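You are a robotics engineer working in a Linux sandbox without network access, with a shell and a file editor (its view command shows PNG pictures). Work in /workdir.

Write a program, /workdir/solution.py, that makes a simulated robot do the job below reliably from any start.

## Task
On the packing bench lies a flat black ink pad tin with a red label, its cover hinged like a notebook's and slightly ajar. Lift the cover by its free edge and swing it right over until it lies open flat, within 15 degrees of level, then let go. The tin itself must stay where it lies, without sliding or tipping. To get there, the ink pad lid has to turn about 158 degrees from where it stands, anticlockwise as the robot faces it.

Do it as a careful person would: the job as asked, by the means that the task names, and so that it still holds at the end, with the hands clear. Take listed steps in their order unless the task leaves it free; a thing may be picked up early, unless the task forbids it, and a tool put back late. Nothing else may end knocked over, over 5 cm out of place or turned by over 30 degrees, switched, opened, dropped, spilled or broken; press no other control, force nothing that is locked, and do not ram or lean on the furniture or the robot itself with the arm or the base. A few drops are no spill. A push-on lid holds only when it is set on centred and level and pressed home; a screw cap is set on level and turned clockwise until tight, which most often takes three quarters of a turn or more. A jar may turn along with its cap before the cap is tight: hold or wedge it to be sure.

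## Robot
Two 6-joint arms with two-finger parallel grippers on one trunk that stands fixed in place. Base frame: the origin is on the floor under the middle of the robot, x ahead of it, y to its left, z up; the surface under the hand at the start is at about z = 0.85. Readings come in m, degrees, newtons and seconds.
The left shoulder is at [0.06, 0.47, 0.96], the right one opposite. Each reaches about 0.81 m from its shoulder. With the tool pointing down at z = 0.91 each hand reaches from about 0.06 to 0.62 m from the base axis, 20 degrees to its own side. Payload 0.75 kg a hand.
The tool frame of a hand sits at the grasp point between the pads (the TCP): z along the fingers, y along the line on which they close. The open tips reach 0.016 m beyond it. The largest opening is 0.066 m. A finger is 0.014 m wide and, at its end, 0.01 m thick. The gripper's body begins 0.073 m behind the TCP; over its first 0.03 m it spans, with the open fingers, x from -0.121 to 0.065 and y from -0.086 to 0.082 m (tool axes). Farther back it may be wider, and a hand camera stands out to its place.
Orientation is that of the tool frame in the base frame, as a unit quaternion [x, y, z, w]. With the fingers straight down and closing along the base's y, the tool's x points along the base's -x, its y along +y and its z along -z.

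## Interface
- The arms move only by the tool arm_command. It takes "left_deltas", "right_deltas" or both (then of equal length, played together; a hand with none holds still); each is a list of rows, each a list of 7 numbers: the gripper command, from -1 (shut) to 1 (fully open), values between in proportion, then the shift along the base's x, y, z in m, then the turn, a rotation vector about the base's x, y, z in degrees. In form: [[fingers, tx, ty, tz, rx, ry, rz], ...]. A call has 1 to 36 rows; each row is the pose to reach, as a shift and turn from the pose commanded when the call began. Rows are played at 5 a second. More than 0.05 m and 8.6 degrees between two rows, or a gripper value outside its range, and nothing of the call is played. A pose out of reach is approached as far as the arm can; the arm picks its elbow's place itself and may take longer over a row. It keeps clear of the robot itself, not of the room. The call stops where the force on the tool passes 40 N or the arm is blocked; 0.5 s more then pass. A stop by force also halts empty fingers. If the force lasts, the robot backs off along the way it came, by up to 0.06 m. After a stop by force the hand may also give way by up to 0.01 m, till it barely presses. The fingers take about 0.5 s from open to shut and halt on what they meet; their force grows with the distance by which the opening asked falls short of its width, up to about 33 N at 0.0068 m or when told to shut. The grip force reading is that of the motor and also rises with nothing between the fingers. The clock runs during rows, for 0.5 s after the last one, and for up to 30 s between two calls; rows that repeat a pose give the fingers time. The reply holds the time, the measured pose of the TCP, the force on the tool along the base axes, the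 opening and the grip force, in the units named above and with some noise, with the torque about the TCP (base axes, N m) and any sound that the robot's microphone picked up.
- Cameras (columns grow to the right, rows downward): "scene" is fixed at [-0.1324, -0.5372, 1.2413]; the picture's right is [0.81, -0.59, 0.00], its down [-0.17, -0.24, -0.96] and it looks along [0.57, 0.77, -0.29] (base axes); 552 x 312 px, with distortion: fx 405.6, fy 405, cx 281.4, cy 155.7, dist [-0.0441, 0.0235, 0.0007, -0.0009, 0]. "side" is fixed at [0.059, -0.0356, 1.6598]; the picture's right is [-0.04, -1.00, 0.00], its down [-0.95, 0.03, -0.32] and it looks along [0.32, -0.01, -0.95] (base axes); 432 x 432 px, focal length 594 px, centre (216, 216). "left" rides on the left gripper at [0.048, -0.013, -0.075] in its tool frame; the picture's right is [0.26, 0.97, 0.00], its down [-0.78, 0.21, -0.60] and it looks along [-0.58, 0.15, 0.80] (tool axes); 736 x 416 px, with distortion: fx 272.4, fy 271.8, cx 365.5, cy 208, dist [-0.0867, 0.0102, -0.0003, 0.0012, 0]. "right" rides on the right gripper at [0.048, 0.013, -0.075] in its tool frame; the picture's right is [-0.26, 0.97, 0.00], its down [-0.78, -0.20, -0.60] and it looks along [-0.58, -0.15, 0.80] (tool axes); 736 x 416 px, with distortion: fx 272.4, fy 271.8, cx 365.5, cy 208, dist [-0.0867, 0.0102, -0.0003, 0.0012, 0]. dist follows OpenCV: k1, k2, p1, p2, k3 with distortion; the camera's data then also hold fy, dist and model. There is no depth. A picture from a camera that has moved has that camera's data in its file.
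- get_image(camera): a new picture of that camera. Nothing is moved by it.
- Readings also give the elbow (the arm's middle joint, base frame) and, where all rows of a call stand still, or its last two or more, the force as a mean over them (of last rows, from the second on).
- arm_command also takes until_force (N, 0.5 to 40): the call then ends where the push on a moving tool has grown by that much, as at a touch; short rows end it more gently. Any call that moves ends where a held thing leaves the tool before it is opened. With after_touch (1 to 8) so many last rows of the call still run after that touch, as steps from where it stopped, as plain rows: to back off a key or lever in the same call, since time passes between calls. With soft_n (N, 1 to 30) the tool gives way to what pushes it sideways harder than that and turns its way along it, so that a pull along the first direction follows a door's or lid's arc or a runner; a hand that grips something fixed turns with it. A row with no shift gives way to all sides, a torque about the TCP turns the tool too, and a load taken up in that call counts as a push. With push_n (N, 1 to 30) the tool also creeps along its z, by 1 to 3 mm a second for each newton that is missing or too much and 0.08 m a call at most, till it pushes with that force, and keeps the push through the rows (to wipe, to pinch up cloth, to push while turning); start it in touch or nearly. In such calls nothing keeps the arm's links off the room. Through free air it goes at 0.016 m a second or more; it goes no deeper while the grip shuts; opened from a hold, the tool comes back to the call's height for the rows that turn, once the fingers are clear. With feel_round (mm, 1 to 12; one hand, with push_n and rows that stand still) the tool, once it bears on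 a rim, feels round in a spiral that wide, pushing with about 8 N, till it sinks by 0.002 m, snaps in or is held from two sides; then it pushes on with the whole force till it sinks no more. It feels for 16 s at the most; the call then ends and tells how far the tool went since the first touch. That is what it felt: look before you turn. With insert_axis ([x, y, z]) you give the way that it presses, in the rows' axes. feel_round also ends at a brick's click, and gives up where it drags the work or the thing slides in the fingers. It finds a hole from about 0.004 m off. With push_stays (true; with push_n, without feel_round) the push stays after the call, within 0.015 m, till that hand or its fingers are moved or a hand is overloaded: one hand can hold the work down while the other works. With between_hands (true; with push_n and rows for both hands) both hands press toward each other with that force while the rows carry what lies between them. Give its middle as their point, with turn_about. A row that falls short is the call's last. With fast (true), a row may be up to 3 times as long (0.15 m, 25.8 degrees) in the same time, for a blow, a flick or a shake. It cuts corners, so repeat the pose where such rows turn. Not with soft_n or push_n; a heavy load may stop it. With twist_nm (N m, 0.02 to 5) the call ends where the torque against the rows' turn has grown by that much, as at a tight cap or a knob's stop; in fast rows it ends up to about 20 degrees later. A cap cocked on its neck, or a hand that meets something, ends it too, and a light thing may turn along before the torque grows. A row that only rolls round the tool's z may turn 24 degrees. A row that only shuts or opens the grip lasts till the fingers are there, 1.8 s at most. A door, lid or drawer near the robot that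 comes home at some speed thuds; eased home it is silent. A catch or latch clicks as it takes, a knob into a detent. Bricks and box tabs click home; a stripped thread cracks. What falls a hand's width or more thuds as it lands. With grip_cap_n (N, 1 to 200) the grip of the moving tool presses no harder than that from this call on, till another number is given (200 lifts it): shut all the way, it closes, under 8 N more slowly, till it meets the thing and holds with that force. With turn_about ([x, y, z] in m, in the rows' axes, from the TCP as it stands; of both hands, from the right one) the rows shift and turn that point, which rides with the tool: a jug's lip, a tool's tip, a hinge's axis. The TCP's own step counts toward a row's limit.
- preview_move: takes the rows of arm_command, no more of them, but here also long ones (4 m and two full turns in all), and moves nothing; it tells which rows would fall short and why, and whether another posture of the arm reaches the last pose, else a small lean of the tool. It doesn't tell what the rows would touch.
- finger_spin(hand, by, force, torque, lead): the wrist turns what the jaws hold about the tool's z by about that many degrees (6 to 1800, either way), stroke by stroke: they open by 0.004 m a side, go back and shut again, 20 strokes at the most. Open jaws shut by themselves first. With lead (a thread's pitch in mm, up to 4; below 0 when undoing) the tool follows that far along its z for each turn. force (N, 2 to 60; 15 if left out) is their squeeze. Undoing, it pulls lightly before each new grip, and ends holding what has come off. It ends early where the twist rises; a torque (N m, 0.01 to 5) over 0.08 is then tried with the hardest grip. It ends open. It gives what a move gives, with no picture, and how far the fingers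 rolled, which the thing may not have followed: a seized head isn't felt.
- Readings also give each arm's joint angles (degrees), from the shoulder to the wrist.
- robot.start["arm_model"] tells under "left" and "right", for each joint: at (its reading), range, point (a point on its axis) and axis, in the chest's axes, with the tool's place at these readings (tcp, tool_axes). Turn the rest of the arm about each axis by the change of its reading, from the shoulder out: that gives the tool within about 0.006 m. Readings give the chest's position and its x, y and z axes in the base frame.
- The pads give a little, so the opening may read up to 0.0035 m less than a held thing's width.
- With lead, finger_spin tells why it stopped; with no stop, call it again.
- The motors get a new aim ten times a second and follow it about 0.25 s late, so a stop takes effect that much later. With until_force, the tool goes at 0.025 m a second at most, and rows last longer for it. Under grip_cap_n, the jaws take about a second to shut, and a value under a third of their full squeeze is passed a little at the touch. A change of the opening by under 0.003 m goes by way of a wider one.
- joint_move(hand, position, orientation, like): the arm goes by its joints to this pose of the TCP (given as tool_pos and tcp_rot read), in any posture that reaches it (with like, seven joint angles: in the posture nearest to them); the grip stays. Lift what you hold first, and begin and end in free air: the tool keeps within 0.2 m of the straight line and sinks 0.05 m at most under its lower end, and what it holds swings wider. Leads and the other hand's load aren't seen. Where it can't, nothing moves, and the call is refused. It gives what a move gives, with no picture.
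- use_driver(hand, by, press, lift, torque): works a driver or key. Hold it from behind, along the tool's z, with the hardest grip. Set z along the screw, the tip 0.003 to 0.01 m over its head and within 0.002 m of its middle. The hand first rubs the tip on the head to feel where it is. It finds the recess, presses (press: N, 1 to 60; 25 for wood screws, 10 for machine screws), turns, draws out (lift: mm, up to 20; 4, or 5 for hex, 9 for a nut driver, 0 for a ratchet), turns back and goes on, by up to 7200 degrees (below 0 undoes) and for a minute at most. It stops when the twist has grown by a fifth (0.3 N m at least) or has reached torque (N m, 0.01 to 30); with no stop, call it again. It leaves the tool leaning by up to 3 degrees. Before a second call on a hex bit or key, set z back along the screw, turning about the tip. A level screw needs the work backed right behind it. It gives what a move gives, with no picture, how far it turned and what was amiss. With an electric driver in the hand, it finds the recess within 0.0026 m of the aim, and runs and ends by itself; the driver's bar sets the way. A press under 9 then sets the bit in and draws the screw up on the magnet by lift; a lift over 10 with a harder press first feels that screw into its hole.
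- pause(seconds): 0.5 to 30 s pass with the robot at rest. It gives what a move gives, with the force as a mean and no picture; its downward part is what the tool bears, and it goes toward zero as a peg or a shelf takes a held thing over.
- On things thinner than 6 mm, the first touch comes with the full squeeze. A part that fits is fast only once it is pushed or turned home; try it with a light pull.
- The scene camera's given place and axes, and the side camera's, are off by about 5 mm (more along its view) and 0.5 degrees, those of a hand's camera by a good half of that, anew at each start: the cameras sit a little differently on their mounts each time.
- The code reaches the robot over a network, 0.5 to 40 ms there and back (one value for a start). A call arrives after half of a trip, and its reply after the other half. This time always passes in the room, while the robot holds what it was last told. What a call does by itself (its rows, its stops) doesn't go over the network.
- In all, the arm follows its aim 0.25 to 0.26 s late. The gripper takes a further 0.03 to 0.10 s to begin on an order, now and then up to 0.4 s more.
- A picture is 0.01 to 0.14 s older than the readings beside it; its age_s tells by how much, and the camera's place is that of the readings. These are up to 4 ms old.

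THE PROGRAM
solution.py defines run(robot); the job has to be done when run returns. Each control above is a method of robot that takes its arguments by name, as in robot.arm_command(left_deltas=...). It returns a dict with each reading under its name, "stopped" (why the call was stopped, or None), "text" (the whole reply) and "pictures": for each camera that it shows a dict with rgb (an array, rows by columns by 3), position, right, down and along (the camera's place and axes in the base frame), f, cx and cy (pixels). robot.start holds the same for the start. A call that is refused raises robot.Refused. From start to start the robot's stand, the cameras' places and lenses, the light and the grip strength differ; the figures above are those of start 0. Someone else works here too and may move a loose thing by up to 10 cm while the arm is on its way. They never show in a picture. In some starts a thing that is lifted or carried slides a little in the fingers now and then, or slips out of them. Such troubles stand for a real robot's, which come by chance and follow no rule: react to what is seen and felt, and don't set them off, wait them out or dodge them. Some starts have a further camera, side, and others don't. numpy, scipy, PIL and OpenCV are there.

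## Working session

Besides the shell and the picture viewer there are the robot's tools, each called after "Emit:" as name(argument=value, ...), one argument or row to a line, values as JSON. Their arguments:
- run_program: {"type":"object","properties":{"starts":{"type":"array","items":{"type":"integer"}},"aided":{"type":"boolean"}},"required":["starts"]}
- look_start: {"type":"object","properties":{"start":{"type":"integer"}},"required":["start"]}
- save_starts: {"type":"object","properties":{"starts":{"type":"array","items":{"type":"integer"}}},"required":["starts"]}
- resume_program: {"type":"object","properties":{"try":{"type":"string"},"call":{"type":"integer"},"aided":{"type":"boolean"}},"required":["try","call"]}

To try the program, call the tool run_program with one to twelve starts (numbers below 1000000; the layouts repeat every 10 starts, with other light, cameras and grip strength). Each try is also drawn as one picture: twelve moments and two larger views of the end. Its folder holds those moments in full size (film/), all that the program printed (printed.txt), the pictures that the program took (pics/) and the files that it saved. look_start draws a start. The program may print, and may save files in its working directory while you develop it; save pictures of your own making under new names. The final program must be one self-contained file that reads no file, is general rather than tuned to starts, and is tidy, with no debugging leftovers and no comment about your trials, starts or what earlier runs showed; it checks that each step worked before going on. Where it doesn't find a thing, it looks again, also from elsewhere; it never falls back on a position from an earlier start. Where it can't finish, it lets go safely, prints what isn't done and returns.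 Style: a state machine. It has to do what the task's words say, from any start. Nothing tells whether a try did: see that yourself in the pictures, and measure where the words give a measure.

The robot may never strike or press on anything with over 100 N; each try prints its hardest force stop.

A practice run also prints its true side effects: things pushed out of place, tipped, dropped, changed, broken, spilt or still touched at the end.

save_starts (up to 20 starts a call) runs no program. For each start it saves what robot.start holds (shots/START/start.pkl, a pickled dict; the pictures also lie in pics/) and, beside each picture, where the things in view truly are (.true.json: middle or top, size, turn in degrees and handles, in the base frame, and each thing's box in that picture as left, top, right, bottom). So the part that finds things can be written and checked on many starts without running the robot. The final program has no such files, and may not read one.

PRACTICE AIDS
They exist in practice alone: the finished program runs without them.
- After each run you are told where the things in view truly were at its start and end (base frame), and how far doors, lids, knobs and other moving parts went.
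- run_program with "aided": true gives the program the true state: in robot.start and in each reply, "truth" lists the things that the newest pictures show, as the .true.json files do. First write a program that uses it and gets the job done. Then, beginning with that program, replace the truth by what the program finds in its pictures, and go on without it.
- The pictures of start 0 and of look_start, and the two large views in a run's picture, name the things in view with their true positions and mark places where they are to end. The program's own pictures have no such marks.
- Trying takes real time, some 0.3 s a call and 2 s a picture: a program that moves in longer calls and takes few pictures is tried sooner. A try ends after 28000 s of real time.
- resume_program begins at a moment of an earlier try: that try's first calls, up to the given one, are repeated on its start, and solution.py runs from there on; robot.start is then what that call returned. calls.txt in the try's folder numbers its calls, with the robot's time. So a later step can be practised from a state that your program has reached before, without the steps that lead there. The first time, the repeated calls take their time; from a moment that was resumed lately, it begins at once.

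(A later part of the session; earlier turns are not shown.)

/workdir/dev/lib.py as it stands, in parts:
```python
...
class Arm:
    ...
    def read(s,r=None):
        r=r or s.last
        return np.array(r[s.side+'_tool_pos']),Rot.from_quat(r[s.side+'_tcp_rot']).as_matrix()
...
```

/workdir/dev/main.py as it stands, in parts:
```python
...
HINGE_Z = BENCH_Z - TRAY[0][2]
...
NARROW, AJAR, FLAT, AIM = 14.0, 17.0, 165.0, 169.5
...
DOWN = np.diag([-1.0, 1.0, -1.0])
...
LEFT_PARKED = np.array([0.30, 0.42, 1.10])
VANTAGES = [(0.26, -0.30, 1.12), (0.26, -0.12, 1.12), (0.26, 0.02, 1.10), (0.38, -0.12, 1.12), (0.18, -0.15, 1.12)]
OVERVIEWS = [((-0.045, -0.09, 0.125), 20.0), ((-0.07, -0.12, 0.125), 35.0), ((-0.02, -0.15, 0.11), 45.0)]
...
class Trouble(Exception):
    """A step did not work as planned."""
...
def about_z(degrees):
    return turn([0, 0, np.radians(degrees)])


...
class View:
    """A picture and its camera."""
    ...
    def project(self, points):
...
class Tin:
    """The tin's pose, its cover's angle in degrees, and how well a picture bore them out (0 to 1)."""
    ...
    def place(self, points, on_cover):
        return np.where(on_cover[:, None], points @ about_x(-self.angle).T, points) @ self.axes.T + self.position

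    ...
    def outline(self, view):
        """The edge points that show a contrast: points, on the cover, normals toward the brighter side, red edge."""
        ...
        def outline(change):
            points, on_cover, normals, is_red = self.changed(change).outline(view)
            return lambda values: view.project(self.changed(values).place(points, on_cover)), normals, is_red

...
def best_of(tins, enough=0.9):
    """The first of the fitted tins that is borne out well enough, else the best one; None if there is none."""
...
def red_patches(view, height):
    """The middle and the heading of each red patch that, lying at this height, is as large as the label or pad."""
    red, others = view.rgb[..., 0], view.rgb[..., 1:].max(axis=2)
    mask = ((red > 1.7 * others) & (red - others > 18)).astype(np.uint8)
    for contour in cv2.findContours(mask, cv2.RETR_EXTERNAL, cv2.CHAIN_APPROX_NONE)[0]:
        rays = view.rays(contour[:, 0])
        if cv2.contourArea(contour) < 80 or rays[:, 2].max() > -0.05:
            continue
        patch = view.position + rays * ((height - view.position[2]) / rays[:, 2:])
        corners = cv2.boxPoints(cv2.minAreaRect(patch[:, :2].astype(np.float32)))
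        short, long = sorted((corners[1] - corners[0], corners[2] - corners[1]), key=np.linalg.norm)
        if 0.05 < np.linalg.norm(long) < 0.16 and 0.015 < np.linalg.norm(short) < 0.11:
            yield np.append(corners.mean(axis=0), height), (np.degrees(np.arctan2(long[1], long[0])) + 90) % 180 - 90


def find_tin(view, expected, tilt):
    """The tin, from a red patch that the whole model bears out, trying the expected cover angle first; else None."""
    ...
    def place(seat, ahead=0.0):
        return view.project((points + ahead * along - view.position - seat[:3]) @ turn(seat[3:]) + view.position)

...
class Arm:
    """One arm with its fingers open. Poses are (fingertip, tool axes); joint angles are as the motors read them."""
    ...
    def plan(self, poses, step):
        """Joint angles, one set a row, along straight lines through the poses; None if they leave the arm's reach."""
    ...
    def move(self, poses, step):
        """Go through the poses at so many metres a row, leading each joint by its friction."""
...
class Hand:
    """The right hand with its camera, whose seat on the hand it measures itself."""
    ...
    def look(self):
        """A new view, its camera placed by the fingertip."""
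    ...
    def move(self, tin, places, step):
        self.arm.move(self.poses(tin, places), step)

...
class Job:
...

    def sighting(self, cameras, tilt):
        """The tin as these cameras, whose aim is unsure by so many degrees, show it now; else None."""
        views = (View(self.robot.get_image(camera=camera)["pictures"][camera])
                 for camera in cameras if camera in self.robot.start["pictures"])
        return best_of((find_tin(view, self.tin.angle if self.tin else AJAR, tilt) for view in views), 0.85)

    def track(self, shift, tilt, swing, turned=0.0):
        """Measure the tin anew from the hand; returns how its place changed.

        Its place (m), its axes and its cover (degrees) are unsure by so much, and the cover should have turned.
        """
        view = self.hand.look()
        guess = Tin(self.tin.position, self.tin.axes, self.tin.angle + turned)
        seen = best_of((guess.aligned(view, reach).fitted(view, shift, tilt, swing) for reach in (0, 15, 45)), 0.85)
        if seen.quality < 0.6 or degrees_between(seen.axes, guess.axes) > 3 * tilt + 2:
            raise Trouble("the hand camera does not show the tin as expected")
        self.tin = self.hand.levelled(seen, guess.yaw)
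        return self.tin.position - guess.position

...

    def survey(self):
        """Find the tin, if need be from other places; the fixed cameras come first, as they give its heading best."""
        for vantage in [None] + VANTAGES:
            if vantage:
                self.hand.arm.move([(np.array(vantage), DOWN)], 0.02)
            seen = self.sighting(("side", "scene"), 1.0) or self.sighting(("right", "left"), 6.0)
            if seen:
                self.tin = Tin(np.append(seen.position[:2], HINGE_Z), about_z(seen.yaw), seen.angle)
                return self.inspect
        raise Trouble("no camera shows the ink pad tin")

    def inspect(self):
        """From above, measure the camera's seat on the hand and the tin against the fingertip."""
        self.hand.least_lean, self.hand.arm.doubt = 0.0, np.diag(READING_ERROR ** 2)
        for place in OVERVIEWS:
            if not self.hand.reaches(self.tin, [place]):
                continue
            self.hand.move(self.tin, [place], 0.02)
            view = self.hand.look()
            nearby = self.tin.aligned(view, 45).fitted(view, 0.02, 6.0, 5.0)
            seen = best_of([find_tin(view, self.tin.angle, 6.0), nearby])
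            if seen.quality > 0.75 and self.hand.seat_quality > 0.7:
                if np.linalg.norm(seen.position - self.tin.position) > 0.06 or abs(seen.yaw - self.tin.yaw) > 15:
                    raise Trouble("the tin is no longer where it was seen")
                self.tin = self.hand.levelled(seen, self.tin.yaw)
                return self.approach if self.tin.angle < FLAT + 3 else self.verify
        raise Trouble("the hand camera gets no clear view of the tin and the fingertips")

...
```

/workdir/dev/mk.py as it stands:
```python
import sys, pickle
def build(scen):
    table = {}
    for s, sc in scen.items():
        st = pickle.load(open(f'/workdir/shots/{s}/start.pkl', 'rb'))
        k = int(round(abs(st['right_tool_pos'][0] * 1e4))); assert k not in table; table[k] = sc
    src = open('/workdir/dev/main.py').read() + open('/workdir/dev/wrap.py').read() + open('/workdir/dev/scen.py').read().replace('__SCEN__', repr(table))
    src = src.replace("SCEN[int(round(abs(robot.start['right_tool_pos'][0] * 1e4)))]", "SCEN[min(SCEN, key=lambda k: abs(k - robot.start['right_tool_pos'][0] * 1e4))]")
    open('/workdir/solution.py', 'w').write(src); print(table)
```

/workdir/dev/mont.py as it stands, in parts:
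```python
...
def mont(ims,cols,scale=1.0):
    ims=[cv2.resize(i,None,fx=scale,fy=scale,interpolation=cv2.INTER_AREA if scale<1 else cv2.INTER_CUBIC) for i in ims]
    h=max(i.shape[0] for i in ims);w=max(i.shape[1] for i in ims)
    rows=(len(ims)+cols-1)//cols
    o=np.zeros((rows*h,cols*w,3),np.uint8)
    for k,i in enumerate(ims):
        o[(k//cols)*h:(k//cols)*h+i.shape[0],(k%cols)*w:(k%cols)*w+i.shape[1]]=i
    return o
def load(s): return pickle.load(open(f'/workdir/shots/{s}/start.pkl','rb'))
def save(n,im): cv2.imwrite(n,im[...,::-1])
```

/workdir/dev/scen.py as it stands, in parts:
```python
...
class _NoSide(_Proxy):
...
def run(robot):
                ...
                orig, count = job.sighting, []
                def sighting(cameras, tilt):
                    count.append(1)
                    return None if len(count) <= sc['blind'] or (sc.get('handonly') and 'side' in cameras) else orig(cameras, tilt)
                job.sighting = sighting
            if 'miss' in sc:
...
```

```bash
cd /workdir/dev; cat ../runs/014_start6/calls.txt | head -8; ls ../runs/014_start6/pics | head; cat mont.py | head -30; cat > tv4.py <<'E'
import main as M, numpy as np, json, glob, cv2, sys
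from PIL import Image
np.set_printoptions(precision=3,suppress=True)
def pic(f):
    d=json.load(open(f[:-4]+'.json')); d['rgb']=np.array(Image.open(f).convert('RGB')); return d
out=[]
for f in sorted(glob.glob('../runs/014_start6/pics/*.png'))[:8]:
    if '000_' in f: continue
    v=M.View(pic(f)); t=M.find_tin(v,17.,6.); print(f,t and (t.position,t.yaw,t.angle,t.quality,len(t.outline(v)[0])))
    im=v.rgb.astype(np.uint8).copy()
    if t:
        p,c,n,r=t.outline(v)
        for u in v.project(t.place(p,c)): cv2.circle(im,tuple(np.round(u).astype(int).tolist()),1,(0,255,0),-1)
    out.append(im)
Image.fromarray(np.vstack(out[:2])).save('m.png')
E
python tv4.py
```

```text
1 5.0 s arm_command
2 7.4 s arm_command
3 7.4 s get_image
4 16.7 s get_image
5 25.2 s arm_command
6 25.2 s get_image
7 33.2 s get_image
8 35.7 s arm_command
000_left.json
000_left.png
000_right.json
000_right.png
000_scene.json
000_scene.png
000_side.json
000_side.png
004_right.json
004_right.png
import sys,pickle,cv2,numpy as np
def mont(ims,cols,scale=1.0):
    ims=[cv2.resize(i,None,fx=scale,fy=scale,interpolation=cv2.INTER_AREA if scale<1 else cv2.INTER_CUBIC) for i in ims]
    h=max(i.shape[0] for i in ims);w=max(i.shape[1] for i in ims)
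    rows=(len(ims)+cols-1)//cols
    o=np.zeros((rows*h,cols*w,3),np.uint8)
    for k,i in enumerate(ims):
        o[(k//cols)*h:(k//cols)*h+i.shape[0],(k%cols)*w:(k%cols)*w+i.shape[1]]=i
    return o
def load(s): return pickle.load(open(f'/workdir/shots/{s}/start.pkl','rb'))
def save(n,im): cv2.imwrite(n,im[...,::-1])
../runs/014_start6/pics/004_right.png None
../runs/014_start6/pics/005_left.png (array([1.229, 0.858, 0.852]), np.float64(-71.96811098158601), np.float64(168.90467572814188), np.float64(0.753731343283582), 134)
../runs/014_start6/pics/009_right.png None
../runs/014_start6/pics/010_left.png (array([1.228, 0.858, 0.854]), np.float64(-70.39322596095842), np.float64(160.23569425658005), np.float64(0.7230769230769231), 130)
```

View /workdir/dev/m.png

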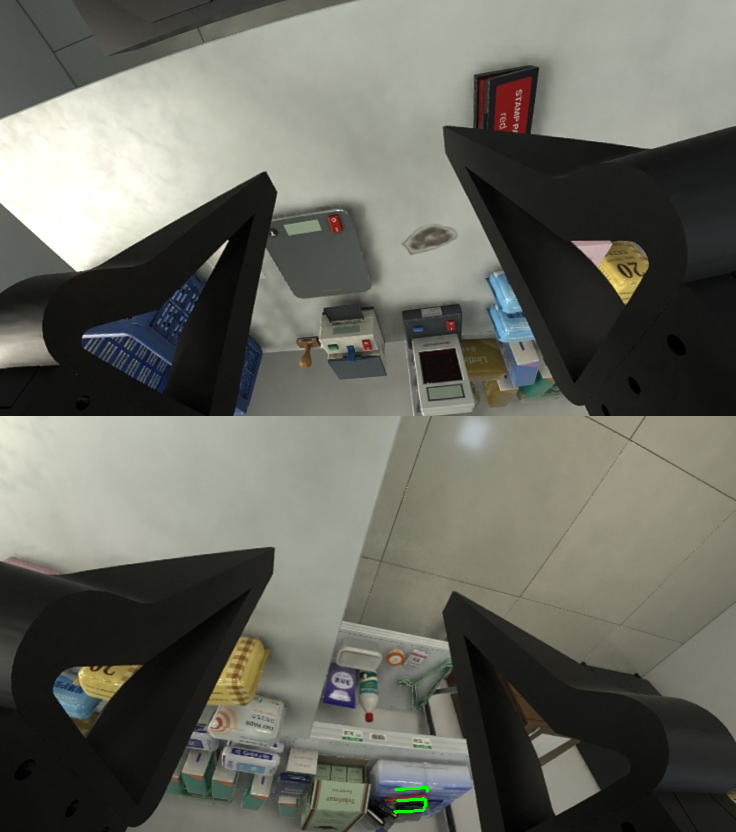

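```bash
cd /workdir/dev; python - <<'E'
s=open('main.py').read()
old=s[s.index('    def sighting('):s.index('    def track(')]
s=s.replace(old,'''    def sighting(self):
        """The tin as the fixed cameras, which give its heading best, or else the hand camera show it; else None."""
        expected = self.tin.angle if self.tin else AJAR
        fixed = (View(self.robot.get_image(camera=camera)["pictures"][camera])
                 for camera in ("side", "scene") if camera in self.robot.start["pictures"])
        return (best_of((find_tin(view, expected, 1.0) for view in fixed), 0.85)
                or find_tin(self.hand.look(), expected, 6.0))

''')
old=s[s.index('    def survey('):s.index('    def inspect(')]
s=s.replace(old,'''    def survey(self):
        """Find the tin, if need be with the hand in other places."""
        for way in [[]] + [[(np.array(vantage), DOWN)] for vantage in VANTAGES]:
            if self.hand.arm.plan(way, 0.02) is None:
                continue
            self.hand.arm.move(way, 0.02)
            seen = self.sighting()
            if seen:
                self.tin = Tin(np.append(seen.position[:2], HINGE_Z), about_z(seen.yaw), seen.angle)
                return self.inspect
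        raise Trouble("no camera shows the ink pad tin")

''')
s=s.replace('''    """The middle and the heading of each red patch that, lying at this height, is as large as the label or pad."""''',
'''    """The middle and heading of each red patch that, at this height, is within reach and as large as label or pad."""''')
s=s.replace('''        if 0.05 < np.linalg.norm(long) < 0.16 and 0.015 < np.linalg.norm(short) < 0.11:
            yield np.append(corners.mean(axis=0), height), (np.degrees(np.arctan2(long[1], long[0])) + 90) % 180 - 90
''','''        middle = corners.mean(axis=0)
        if np.linalg.norm(middle) < 0.65 and 0.05 < np.linalg.norm(long) < 0.16 and 0.015 < np.linalg.norm(short) < 0.11:
            yield np.append(middle, height), (np.degrees(np.arctan2(long[1], long[0])) + 90) % 180 - 90
''')
s=s.replace('''        if np.linalg.norm(middle) < 0.65 and 0.05 < np.linalg.norm(long) < 0.16 and 0.015 < np.linalg.norm(short) < 0.11:
''','''        if np.hypot(*middle) < 0.65 and 0.05 < np.hypot(*long) < 0.16 and 0.015 < np.hypot(*short) < 0.11:
''')
s=s.replace("VANTAGES = [(0.26, -0.30, 1.12), (0.26, -0.12, 1.12), (0.26, 0.02, 1.10), (0.38, -0.12, 1.12), (0.18, -0.15, 1.12)]",
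"VANTAGES = [(0.26, -0.30, 1.08), (0.26, -0.16, 1.06), (0.26, -0.04, 1.06), (0.36, -0.08, 1.04), (0.18, -0.12, 1.08)]")
open('main.py','w').write(s)
s=open('scen.py').read()
s=s.replace('''                def sighting(cameras, tilt):
                    count.append(1)
                    return None if len(count) <= sc['blind'] or (sc.get('handonly') and 'side' in cameras) else orig(cameras, tilt)
''','''                if sc.get('handonly'):
                    job.robot = _NoSide(robot); job.robot.start['pictures'].pop('scene')
                def sighting():
                    count.append(1)
                    return None if len(count) <= sc['blind'] else orig()
''')
open('scen.py','w').write(s)
E
awk 'length>120' main.py
cat > tv5.py <<'E'
import main as M, numpy as np, pickle, time, os
from multiprocessing import Pool
np.set_printoptions(precision=1,suppress=True)
class R: pass
def one(s):
    r=R(); r.start=pickle.load(open(f'../shots/{s}/start.pkl','rb')); y=[-0.098,0.002,-0.048][s%10%3]
    out=[]
    h=M.Hand(r); ok=[]
    for v in M.VANTAGES:
        p=h.arm.plan([(np.array(v),M.DOWN)],.02); ok.append(p is not None)
        if p: h.arm.joints=p[-1]
    if not all(ok): out.append(f'{s} vantages {ok}')
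    if M.Arm(r,'left').plan([(M.LEFT_PARKED,M.DOWN)],.02) is None: out.append(f'{s} LEFT')
    for c in('side','scene'):
        if c not in r.start['pictures']: out.append(f'{s} no {c}'); continue
        t0=time.time(); t=M.find_tin(M.View(r.start['pictures'][c]),17.,1.)
        if t is None or t.quality<0.85 or abs(t.angle-17.4)>2 or abs(t.yaw)>1.5 or np.abs(t.position-[.36,y+.036,.86]).max()>.015:
            out.append(f"{s} {c} "+(t and '%.2f ang %.1f yaw %.1f %s'%(t.quality,t.angle,t.yaw,(t.position-[.36,y+.036,.86])*1000) or 'NONE')+' %.1fs'%(time.time()-t0))
    return out
if __name__=='__main__':
    for o in Pool(4).map(one,sorted(int(d) for d in os.listdir('../shots'))):
        for l in o: print(l)
E
python tv5.py; python - <<'E'
from mk import build
build({0:dict(blind=5),1:dict(blind=1000),4:dict(blind=1,handonly=True),6:dict(blind=1,handonly=True)})
E
```

```text
2 scene 0.84 ang 17.5 yaw 0.4 [-9.4 -2.7  1.8] 1.1s
5 side 0.81 ang 18.9 yaw 0.2 [-2.2  1.6 -0.7] 1.0s
5 scene 0.98 ang 17.9 yaw -2.1 [8.6 1.7 0.7] 0.4s
6 scene 0.92 ang 16.4 yaw 3.3 [-25.6 -20.   12.4] 1.1s
9 scene 0.91 ang 17.8 yaw 1.7 [-3.7  2.   1.1] 0.5s
13 scene 0.93 ang 18.1 yaw 2.4 [-6.6 -7.  -3.5] 0.3s
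18 side 0.79 ang 18.0 yaw 0.1 [-2.8  6.4 -4.5] 1.5s
19 side 0.77 ang 19.1 yaw 0.2 [-1.1 -4.4 -3.4] 1.7s
19 scene 0.76 ang 17.5 yaw 0.2 [-2.1  2.3  2.4] 1.2s
51 side 0.96 ang 19.8 yaw -0.1 [ 8.  -3.6 -8.4] 0.3s
51 scene 0.84 ang 17.5 yaw 0.0 [-0.3  2.4  3.1] 1.5s
52 side 0.95 ang 20.4 yaw -0.2 [-5.6 -4.5 -8.1] 0.6s
52 scene NONE 0.6s
53 side 0.96 ang 20.9 yaw -0.3 [ 3.9 -4.  -1.5] 0.5s
54 scene 0.79 ang 17.3 yaw -0.3 [-11.5   1.1  -1. ] 0.7s
55 scene 0.84 ang 18.2 yaw 2.4 [ 2.7  0.2 -1.4] 0.9s
57 scene 0.94 ang 17.8 yaw 0.4 [-16.1  -5.5  -3.7] 0.4s
7001 scene 0.99 ang 17.3 yaw 0.3 [17.2 -8.   2.4] 0.5s
7004 scene 0.81 ang 18.2 yaw -1.2 [ 6.3  0.5 -2.8] 3.0s
7005 side 0.84 ang 19.0 yaw 0.0 [-1.4  0.9 -3.6] 0.8s
50006 scene 1.00 ang 17.7 yaw -1.6 [ 4.6 -6.  -6.5] 0.5s
50008 scene NONE 8.2s
{3125: {'blind': 5}, 3463: {'blind': 1000}, 3332: {'blind': 1, 'handonly': True}, 3874: {'blind': 1, 'handonly': True}}
```

```bash
cd /workdir/dev; python - <<'E'
from mont import *
import main as M
ims=[]
for s in (52,50008):
    st=load(s); p=st['pictures']['scene']; v=M.View(p); y=[-0.098,0.002,-0.048][s%10%3]
    u=v.project(np.array([[.36,y,.86]]))[0].round().astype(int)
    c=p['rgb'][max(0,u[1]-40):u[1]+40,u[0]-70:u[0]+70]
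    ims+= [p['rgb'], cv2.resize(c,(552,312),interpolation=cv2.INTER_NEAREST)]
    print(s,list(M.red_patches(v,.877)), p['rgb'][u[1]-14:u[1]+2:2,u[0]].tolist())
save('m.png',mont(ims,2))
E
```

```text
52 [] [[129, 95, 87], [130, 95, 87], [131, 94, 87], [132, 95, 88], [130, 94, 87], [132, 93, 87], [132, 93, 85], [133, 94, 86]]
50008 [(array([ 0.39324445, -0.07656326,  0.877     ]), np.float32(26.722496))] [[133, 87, 84], [142, 95, 93], [134, 86, 84], [132, 84, 82], [131, 83, 81], [129, 83, 81], [127, 81, 79], [126, 80, 78]]
```

View /workdir/dev/m.png

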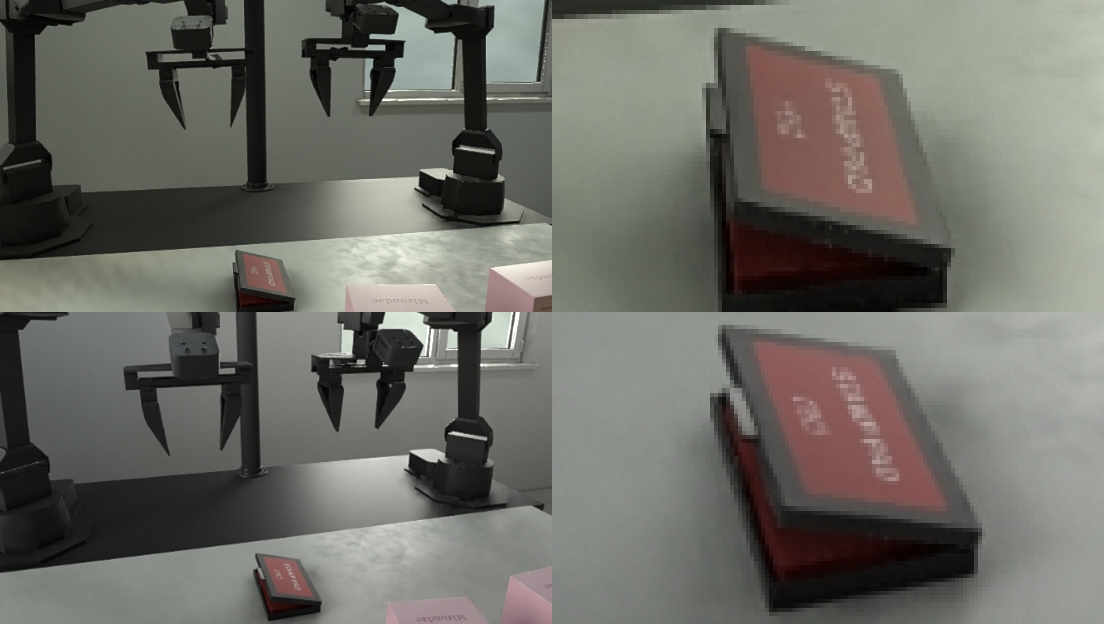

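```bash
cd /workdir/dev; python - <<'E'
s=open('main.py').read()
old='''    mask = ((red > 1.7 * others) & (red - others > 18)).astype(np.uint8)
    for contour in cv2.findContours(mask, cv2.RETR_EXTERNAL, cv2.CHAIN_APPROX_NONE)[0]:
'''
new='''    vivid, washed_out = (cv2.findContours(((red > ratio * others) & (red - others > 18)).astype(np.uint8),
                                          cv2.RETR_EXTERNAL, cv2.CHAIN_APPROX_NONE)[0] for ratio in (1.7, 1.25))
    for contour in [*vivid, *washed_out]:
'''
assert old in s
open('main.py','w').write(s.replace(old,new))
E
awk 'length>120' main.py; python tv5.py; python - <<'E'
from mk import build
build({0:dict(blind=5),1:dict(blind=1000),4:dict(blind=1,handonly=True),6:dict(blind=1,handonly=True),52:dict(noside=True),50008:dict(noside=True)})
E
```

```text
2 scene 0.84 ang 17.5 yaw 0.4 [-9.4 -2.7  1.8] 2.1s
5 side 0.81 ang 18.9 yaw 0.2 [-2.2  1.6 -0.7] 3.0s
5 scene 0.98 ang 17.9 yaw -2.1 [8.6 1.7 0.7] 0.4s
6 scene 0.92 ang 16.4 yaw 3.3 [-25.6 -20.   12.4] 1.3s
9 scene 0.91 ang 17.8 yaw 1.7 [-3.7  2.   1.1] 0.2s
13 scene 0.93 ang 18.1 yaw 2.4 [-6.6 -7.  -3.5] 0.5s
18 side 0.79 ang 18.0 yaw 0.1 [-2.8  6.4 -4.5] 1.6s
19 side 0.77 ang 19.1 yaw 0.2 [-1.1 -4.4 -3.4] 2.4s
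19 scene 0.76 ang 17.5 yaw 0.2 [-2.1  2.3  2.4] 2.7s
51 side 0.96 ang 19.8 yaw -0.1 [ 8.  -3.6 -8.4] 0.2s
51 scene 0.84 ang 17.5 yaw 0.0 [-0.3  2.4  3.1] 2.7s
52 side 0.95 ang 20.4 yaw -0.2 [-5.6 -4.5 -8.1] 0.4s
53 side 0.96 ang 20.9 yaw -0.3 [ 3.9 -4.  -1.5] 0.4s
54 scene 0.79 ang 17.3 yaw -0.3 [-11.5   1.1  -1. ] 2.3s
57 scene 0.94 ang 17.8 yaw 0.4 [-16.1  -5.5  -3.7] 0.5s
7001 scene 0.99 ang 17.3 yaw 0.3 [17.2 -8.   2.4] 0.5s
7004 scene 0.81 ang 18.2 yaw -1.2 [ 6.3  0.5 -2.8] 3.6s
7005 side 0.84 ang 19.0 yaw 0.0 [-1.4  0.9 -3.6] 1.3s
50006 scene 1.00 ang 17.7 yaw -1.6 [ 4.6 -6.  -6.5] 0.6s
{3125: {'blind': 5}, 3463: {'blind': 1000}, 3332: {'blind': 1, 'handonly': True}, 3874: {'blind': 1, 'handonly': True}, 2640: {'noside': True}, 3173: {'noside': True}}
```

Emit:
run_program(
  starts=[0,1,4,6,52,50008],
  aided=true,
)

```text
start 0: the program ran to its end; ended at 95 s after 58 calls; force stops 0; side effects: none; picture: runs/016_start0/film.png
truly, at the start (base frame, m): ink pad lid middle [0.36, -0.098, 0.877], turned to 17.4 degrees (shut 0.0, open 175.0); red ink pad middle [0.36, -0.098, 0.857], turned 0.0 degrees; pink tampon box middle [0.555, 0.16, 0.9], turned -87.0 degrees; pink tampon box middle [0.57, 0.0, 0.9], turned -99.0 degrees; scale power switch middle [0.489, -0.362, 0.872], turned to -9.0 degrees (shut -9.0, open 9.0); yellow pad pack middle [0.69, 0.14, 0.904], turned -95.0 degrees; yellow pad pack middle [0.64, 0.32, 0.904], turned -76.0 degrees; blue liner pack middle [0.71, -0.04, 0.891], turned -86.0 degrees; bench scale middle [0.575, -0.42, 0.859], turned -90.0 degrees
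truly, at the end (base frame, m): ink pad lid middle [0.36, -0.024, 0.861], turned to 170.4 degrees (shut 0.0, open 175.0); red ink pad middle [0.36, -0.098, 0.857], turned 0.0 degrees; pink tampon box middle [0.57, 0.0, 0.9], turned -99.0 degrees; scale power switch middle [0.489, -0.362, 0.872], turned to -9.0 degrees (shut -9.0, open 9.0); pink tampon box middle [0.555, 0.16, 0.9], turned -87.0 degrees; yellow pad pack middle [0.64, 0.32, 0.904], turned -76.0 degrees; blue liner pack middle [0.71, -0.04, 0.891], turned -86.0 degrees; bench scale middle [0.575, -0.42, 0.859], turned -90.0 degrees
truly, parts that move: ink pad lid turns from 0 (shut) to 175 (open) degrees: 17.4 at the start, 17.4 to 170.4 on the way, 170.4 at the end; scale power switch turns from -9 (shut) to 9 (open) degrees: -9 at the start, -9 to -9 on the way, -9 at the end
scenario {'blind': 5} /workdir/runs/016_start0
Done: the cover lies open, 8 degrees from level.
max slide 1.0 yaw 0.0 tilt 0 at ([0.36, -0.098, 0.857], 0.0, 0)
slide [ 2.3 -3.2] seat 1.0 lean 0.0 cpu 30

start 1: the program ran to its end; ended at 68 s after 31 calls; force stops 0; side effects: none; picture: runs/016_start1/film.png
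truly, at the start (base frame, m): ink pad lid middle [0.36, 0.002, 0.877], turned to 17.4 degrees (shut 0.0, open 175.0); red ink pad middle [0.36, 0.002, 0.857], turned 0.0 degrees; pink tampon box middle [0.555, 0.26, 0.9], turned -87.0 degrees; pink tampon box middle [0.57, 0.1, 0.9], turned -99.0 degrees; yellow pad pack middle [0.69, 0.24, 0.904], turned -95.0 degrees; yellow pad pack middle [0.64, 0.42, 0.904], turned -76.0 degrees; bench scale middle [0.575, -0.32, 0.859], turned -90.0 degrees; blue liner pack middle [0.71, 0.06, 0.891], turned -86.0 degrees
truly, at the end (base frame, m): ink pad lid middle [0.36, 0.002, 0.877], turned to 17.4 degrees (shut 0.0, open 175.0); red ink pad middle [0.36, 0.002, 0.857], turned 0.0 degrees; scale power switch middle [0.489, -0.262, 0.872], turned to -9.0 degrees (shut -9.0, open 9.0); pink tampon box middle [0.555, 0.26, 0.9], turned -87.0 degrees; yellow pad pack middle [0.64, 0.42, 0.904], turned -76.0 degrees; bench scale tare button middle [0.489, -0.375, 0.869], slid to -0.0 (shut 0.0, open 0.002)
truly, parts that move: ink pad lid turns from 0 (shut) to 175 (open) degrees: 17.4 at the start, 17.4 to 17.4 on the way, 17.4 at the end; scale power switch turns from -9 (shut) to 9 (open) degrees: -9 at the start, -9 to -9 on the way, -9 at the end; bench scale tare button slides from 0 (shut) to 2 (open) mm: -0 at the start, -0 to -0 on the way, -0 at the end
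scenario {'blind': 1000} /workdir/runs/016_start1
survey: no camera shows the ink pad tin
survey: no camera shows the ink pad tin
survey: no camera shows the ink pad tin
survey: no camera shows the ink pad tin
survey: no camera shows the ink pad tin
Not done: the ink pad tin was not found.
slide [0. 0.] seat 0.0 lean 0.0 cpu 1

start 4: the program ran to its end; ended at 63 s after 54 calls; force stops 0; side effects: none; picture: runs/016_start4/film.png
truly, at the start (base frame, m): ink pad lid middle [0.36, 0.002, 0.877], turned to 17.4 degrees (shut 0.0, open 175.0); red ink pad middle [0.36, 0.002, 0.857], turned 0.0 degrees; scale power switch middle [0.489, -0.262, 0.872], turned to -9.0 degrees (shut -9.0, open 9.0); pink tampon box middle [0.555, 0.26, 0.9], turned -87.0 degrees; bench scale tare button middle [0.489, -0.375, 0.869], slid to -0.0 (shut 0.0, open 0.002); pink tampon box middle [0.57, 0.1, 0.9], turned -99.0 degrees; bench scale middle [0.575, -0.32, 0.859], turned -90.0 degrees; blue liner pack middle [0.71, 0.06, 0.891], turned -86.0 degrees
truly, at the end (base frame, m): ink pad lid middle [0.361, 0.078, 0.861], turned to 170.5 degrees (shut 0.0, open 175.0); red ink pad middle [0.361, 0.003, 0.857], turned 0.0 degrees; pink tampon box middle [0.57, 0.1, 0.9], turned -99.0 degrees; scale power switch middle [0.489, -0.262, 0.872], turned to -9.0 degrees (shut -9.0, open 9.0); pink tampon box middle [0.555, 0.26, 0.9], turned -87.0 degrees; yellow pad pack middle [0.64, 0.42, 0.904], turned -76.0 degrees; blue liner pack middle [0.71, 0.06, 0.891], turned -86.0 degrees; bench scale tare button middle [0.489, -0.375, 0.869], slid to -0.0 (shut 0.0, open 0.002); bench scale middle [0.575, -0.32, 0.859], turned -90.0 degrees
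truly, parts that move: ink pad lid turns from 0 (shut) to 175 (open) degrees: 17.4 at the start, 17.4 to 170.5 on the way, 170.5 at the end; scale power switch turns from -9 (shut) to 9 (open) degrees: -9 at the start, -9 to -9 on the way, -9 at the end; bench scale tare button slides from 0 (shut) to 2 (open) mm: -0 at the start, -0 to -0 on the way, -0 at the end
scenario {'blind': 1, 'handonly': True} /workdir/runs/016_start4
Done: the cover lies open, 9 degrees from level.
max slide 1.4 yaw 0.0 tilt 0 at ([0.36, 0.002, 0.857], 0.0, 0)
slide [-0.3  0. ] seat 1.0 lean 0.0 cpu 5

start 6: the program ran to its end; ended at 64 s after 54 calls; force stops 0; side effects: none; picture: runs/016_start6/film.png
truly, at the start (base frame, m): ink pad lid middle [0.36, -0.098, 0.877], turned to 17.4 degrees (shut 0.0, open 175.0); scale power switch middle [0.489, -0.362, 0.872], turned to -9.0 degrees (shut -9.0, open 9.0); red ink pad middle [0.36, -0.098, 0.857], turned 0.0 degrees; bench scale middle [0.575, -0.42, 0.859], turned -90.0 degrees; pink tampon box middle [0.57, 0.0, 0.9], turned -99.0 degrees; pink tampon box middle [0.555, 0.16, 0.9], turned -87.0 degrees; goods-in card middle [0.555, -0.605, 0.85], turned -87.0 degrees; printer power switch middle [0.79, -0.37, 0.929], turned to -9.0 degrees (shut -9.0, open 9.0); blue liner pack middle [0.71, -0.04, 0.891], turned -86.0 degrees; print key middle [0.788, -0.446, 0.928], slid to -0.0 (shut 0.0, open 0.003); yellow pad pack middle [0.69, 0.14, 0.904], turned -95.0 degrees; printer lid latch middle [0.81, -0.41, 0.937], slid to -0.0 (shut 0.0, open 0.007)
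truly, at the end (base frame, m): ink pad lid middle [0.36, -0.023, 0.861], turned to 170.2 degrees (shut 0.0, open 175.0); red ink pad middle [0.36, -0.097, 0.857], turned 0.0 degrees; pink tampon box middle [0.57, 0.0, 0.9], turned -99.0 degrees; scale power switch middle [0.489, -0.362, 0.872], turned to -9.0 degrees (shut -9.0, open 9.0); pink tampon box middle [0.555, 0.16, 0.9], turned -87.0 degrees; yellow pad pack middle [0.64, 0.32, 0.904], turned -76.0 degrees; blue liner pack middle [0.71, -0.04, 0.891], turned -86.0 degrees; bench scale middle [0.575, -0.42, 0.859], turned -90.0 degrees
truly, parts that move: ink pad lid turns from 0 (shut) to 175 (open) degrees: 17.4 at the start, 17.4 to 170.2 on the way, 170.2 at the end; scale power switch turns from -9 (shut) to 9 (open) degrees: -9 at the start, -9 to -9 on the way, -9 at the end; printer power switch turns from -9 (shut) to 9 (open) degrees: -9 at the start, -9 to -9 on the way, -9 at the end; print key slides from 0 (shut) to 3 (open) mm: -0 at the start, -0 to -0 on the way, -0 at the end; printer lid latch slides from 0 (shut) to 7 (open) mm: -0 at the start, -0 to -0 on the way, -0 at the end; bench scale tare button slides from 0 (shut) to 2 (open) mm: -0 at the start, -0 to -0 on the way, -0 at the end
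scenario {'blind': 1, 'handonly': True} /workdir/runs/016_start6
Done: the cover lies open, 9 degrees from level.
max slide 1.0 yaw 0.0 tilt 0 at ([0.36, -0.098, 0.857], 0.0, 0)
slide [-1.1 -0.9] seat 1.0 lean 0.0 cpu 5

start 52: the program ran to its end; ended at 58 s after 52 calls; force stops 0; side effects: none; picture: runs/016_start52/film.png
truly, at the start (base frame, m): ink pad lid middle [0.36, -0.048, 0.877], turned to 17.4 degrees (shut 0.0, open 175.0); red ink pad middle [0.36, -0.048, 0.857], turned 0.0 degrees; pink tampon box middle [0.555, 0.21, 0.9], turned -87.0 degrees; pink tampon box middle [0.57, 0.05, 0.9], turned -99.0 degrees; scale power switch middle [0.489, -0.312, 0.872], turned to -9.0 degrees (shut -9.0, open 9.0)
truly, at the end (base frame, m): ink pad lid middle [0.36, 0.027, 0.862], turned to 169.3 degrees (shut 0.0, open 175.0); red ink pad middle [0.36, -0.048, 0.857], turned 0.0 degrees; pink tampon box middle [0.57, 0.05, 0.9], turned -99.0 degrees; scale power switch middle [0.489, -0.312, 0.872], turned to -9.0 degrees (shut -9.0, open 9.0); pink tampon box middle [0.555, 0.21, 0.9], turned -87.0 degrees; yellow pad pack middle [0.64, 0.37, 0.904], turned -76.0 degrees; blue liner pack middle [0.71, 0.01, 0.891], turned -86.0 degrees; bench scale middle [0.575, -0.37, 0.859], turned -90.0 degrees
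truly, parts that move: ink pad lid turns from 0 (shut) to 175 (open) degrees: 17.4 at the start, 17.4 to 169.3 on the way, 169.3 at the end; scale power switch turns from -9 (shut) to 9 (open) degrees: -9 at the start, -9 to -9 on the way, -9 at the end
scenario {'noside': True} /workdir/runs/016_start52
Done: the cover lies open, 10 degrees from level.
max slide 1.4 yaw 0.0 tilt 0 at ([0.36, -0.048, 0.857], 0.0, 0)
slide [-0.2 -1.4] seat 1.0 lean 0.0 cpu 4

start 50008: the program ran to its end; ended at 61 s after 53 calls; force stops 0; side effects: none; picture: runs/016_start50008/film.png
truly, at the start (base frame, m): ink pad lid middle [0.36, -0.048, 0.877], turned to 17.4 degrees (shut 0.0, open 175.0); red ink pad middle [0.36, -0.048, 0.857], turned 0.0 degrees; scale power switch middle [0.489, -0.312, 0.872], turned to -9.0 degrees (shut -9.0, open 9.0); pink tampon box middle [0.57, 0.05, 0.9], turned -99.0 degrees; pink tampon box middle [0.555, 0.21, 0.9], turned -87.0 degrees; bench scale middle [0.575, -0.37, 0.859], turned -90.0 degrees
truly, at the end (base frame, m): ink pad lid middle [0.36, 0.028, 0.861], turned to 170.4 degrees (shut 0.0, open 175.0); red ink pad middle [0.36, -0.047, 0.857], turned 0.0 degrees; pink tampon box middle [0.57, 0.05, 0.9], turned -99.0 degrees; scale power switch middle [0.489, -0.312, 0.872], turned to -9.0 degrees (shut -9.0, open 9.0); pink tampon box middle [0.555, 0.21, 0.9], turned -87.0 degrees; yellow pad pack middle [0.64, 0.37, 0.904], turned -76.0 degrees; blue liner pack middle [0.71, 0.01, 0.891], turned -86.0 degrees; bench scale middle [0.575, -0.37, 0.859], turned -90.0 degrees
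truly, parts that move: ink pad lid turns from 0 (shut) to 175 (open) degrees: 17.4 at the start, 17.4 to 170.4 on the way, 170.4 at the end; scale power switch turns from -9 (shut) to 9 (open) degrees: -9 at the start, -9 to -9 on the way, -9 at the end
scenario {'noside': True} /workdir/runs/016_start50008
Done: the cover lies open, 9 degrees from level.
max slide 1.0 yaw 0.0 tilt 0 at ([0.36, -0.048, 0.857], 0.0, 0)
slide [ 0.4 -1.2] seat 1.0 lean 0.0 cpu 4
```

```bash
cd /workdir; cp dev/main.py dev/main_v4.py; cp dev/main.py solution.py; grep -nE "open\(|truth|pickle|import |print\(" solution.py; wc -l solution.py
```

```text
6:import functools
8:import cv2
9:import numpy as np
10:from scipy.ndimage import gaussian_filter1d, map_coordinates
11:from scipy.spatial.transform import Rotation
547:                print(f"{state.__name__}: {trouble}")
698:                print(f"back_off: {trouble}")
708:            print(f"finish: {trouble}")
710:            print("Not done: the ink pad tin was not found.")
712:            print(f"Not done: the cover does not lie flat; it was last seen {self.tin.angle:.0f} degrees open.")
714:            print(f"Not as asked: the cover lies open, but the tin slid by {1000 * np.linalg.norm(self.slide):.0f} mm.")
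716:            print(f"Done: the cover lies open, {180 - self.tin.angle:.0f} degrees from level.")
721 solution.py
```

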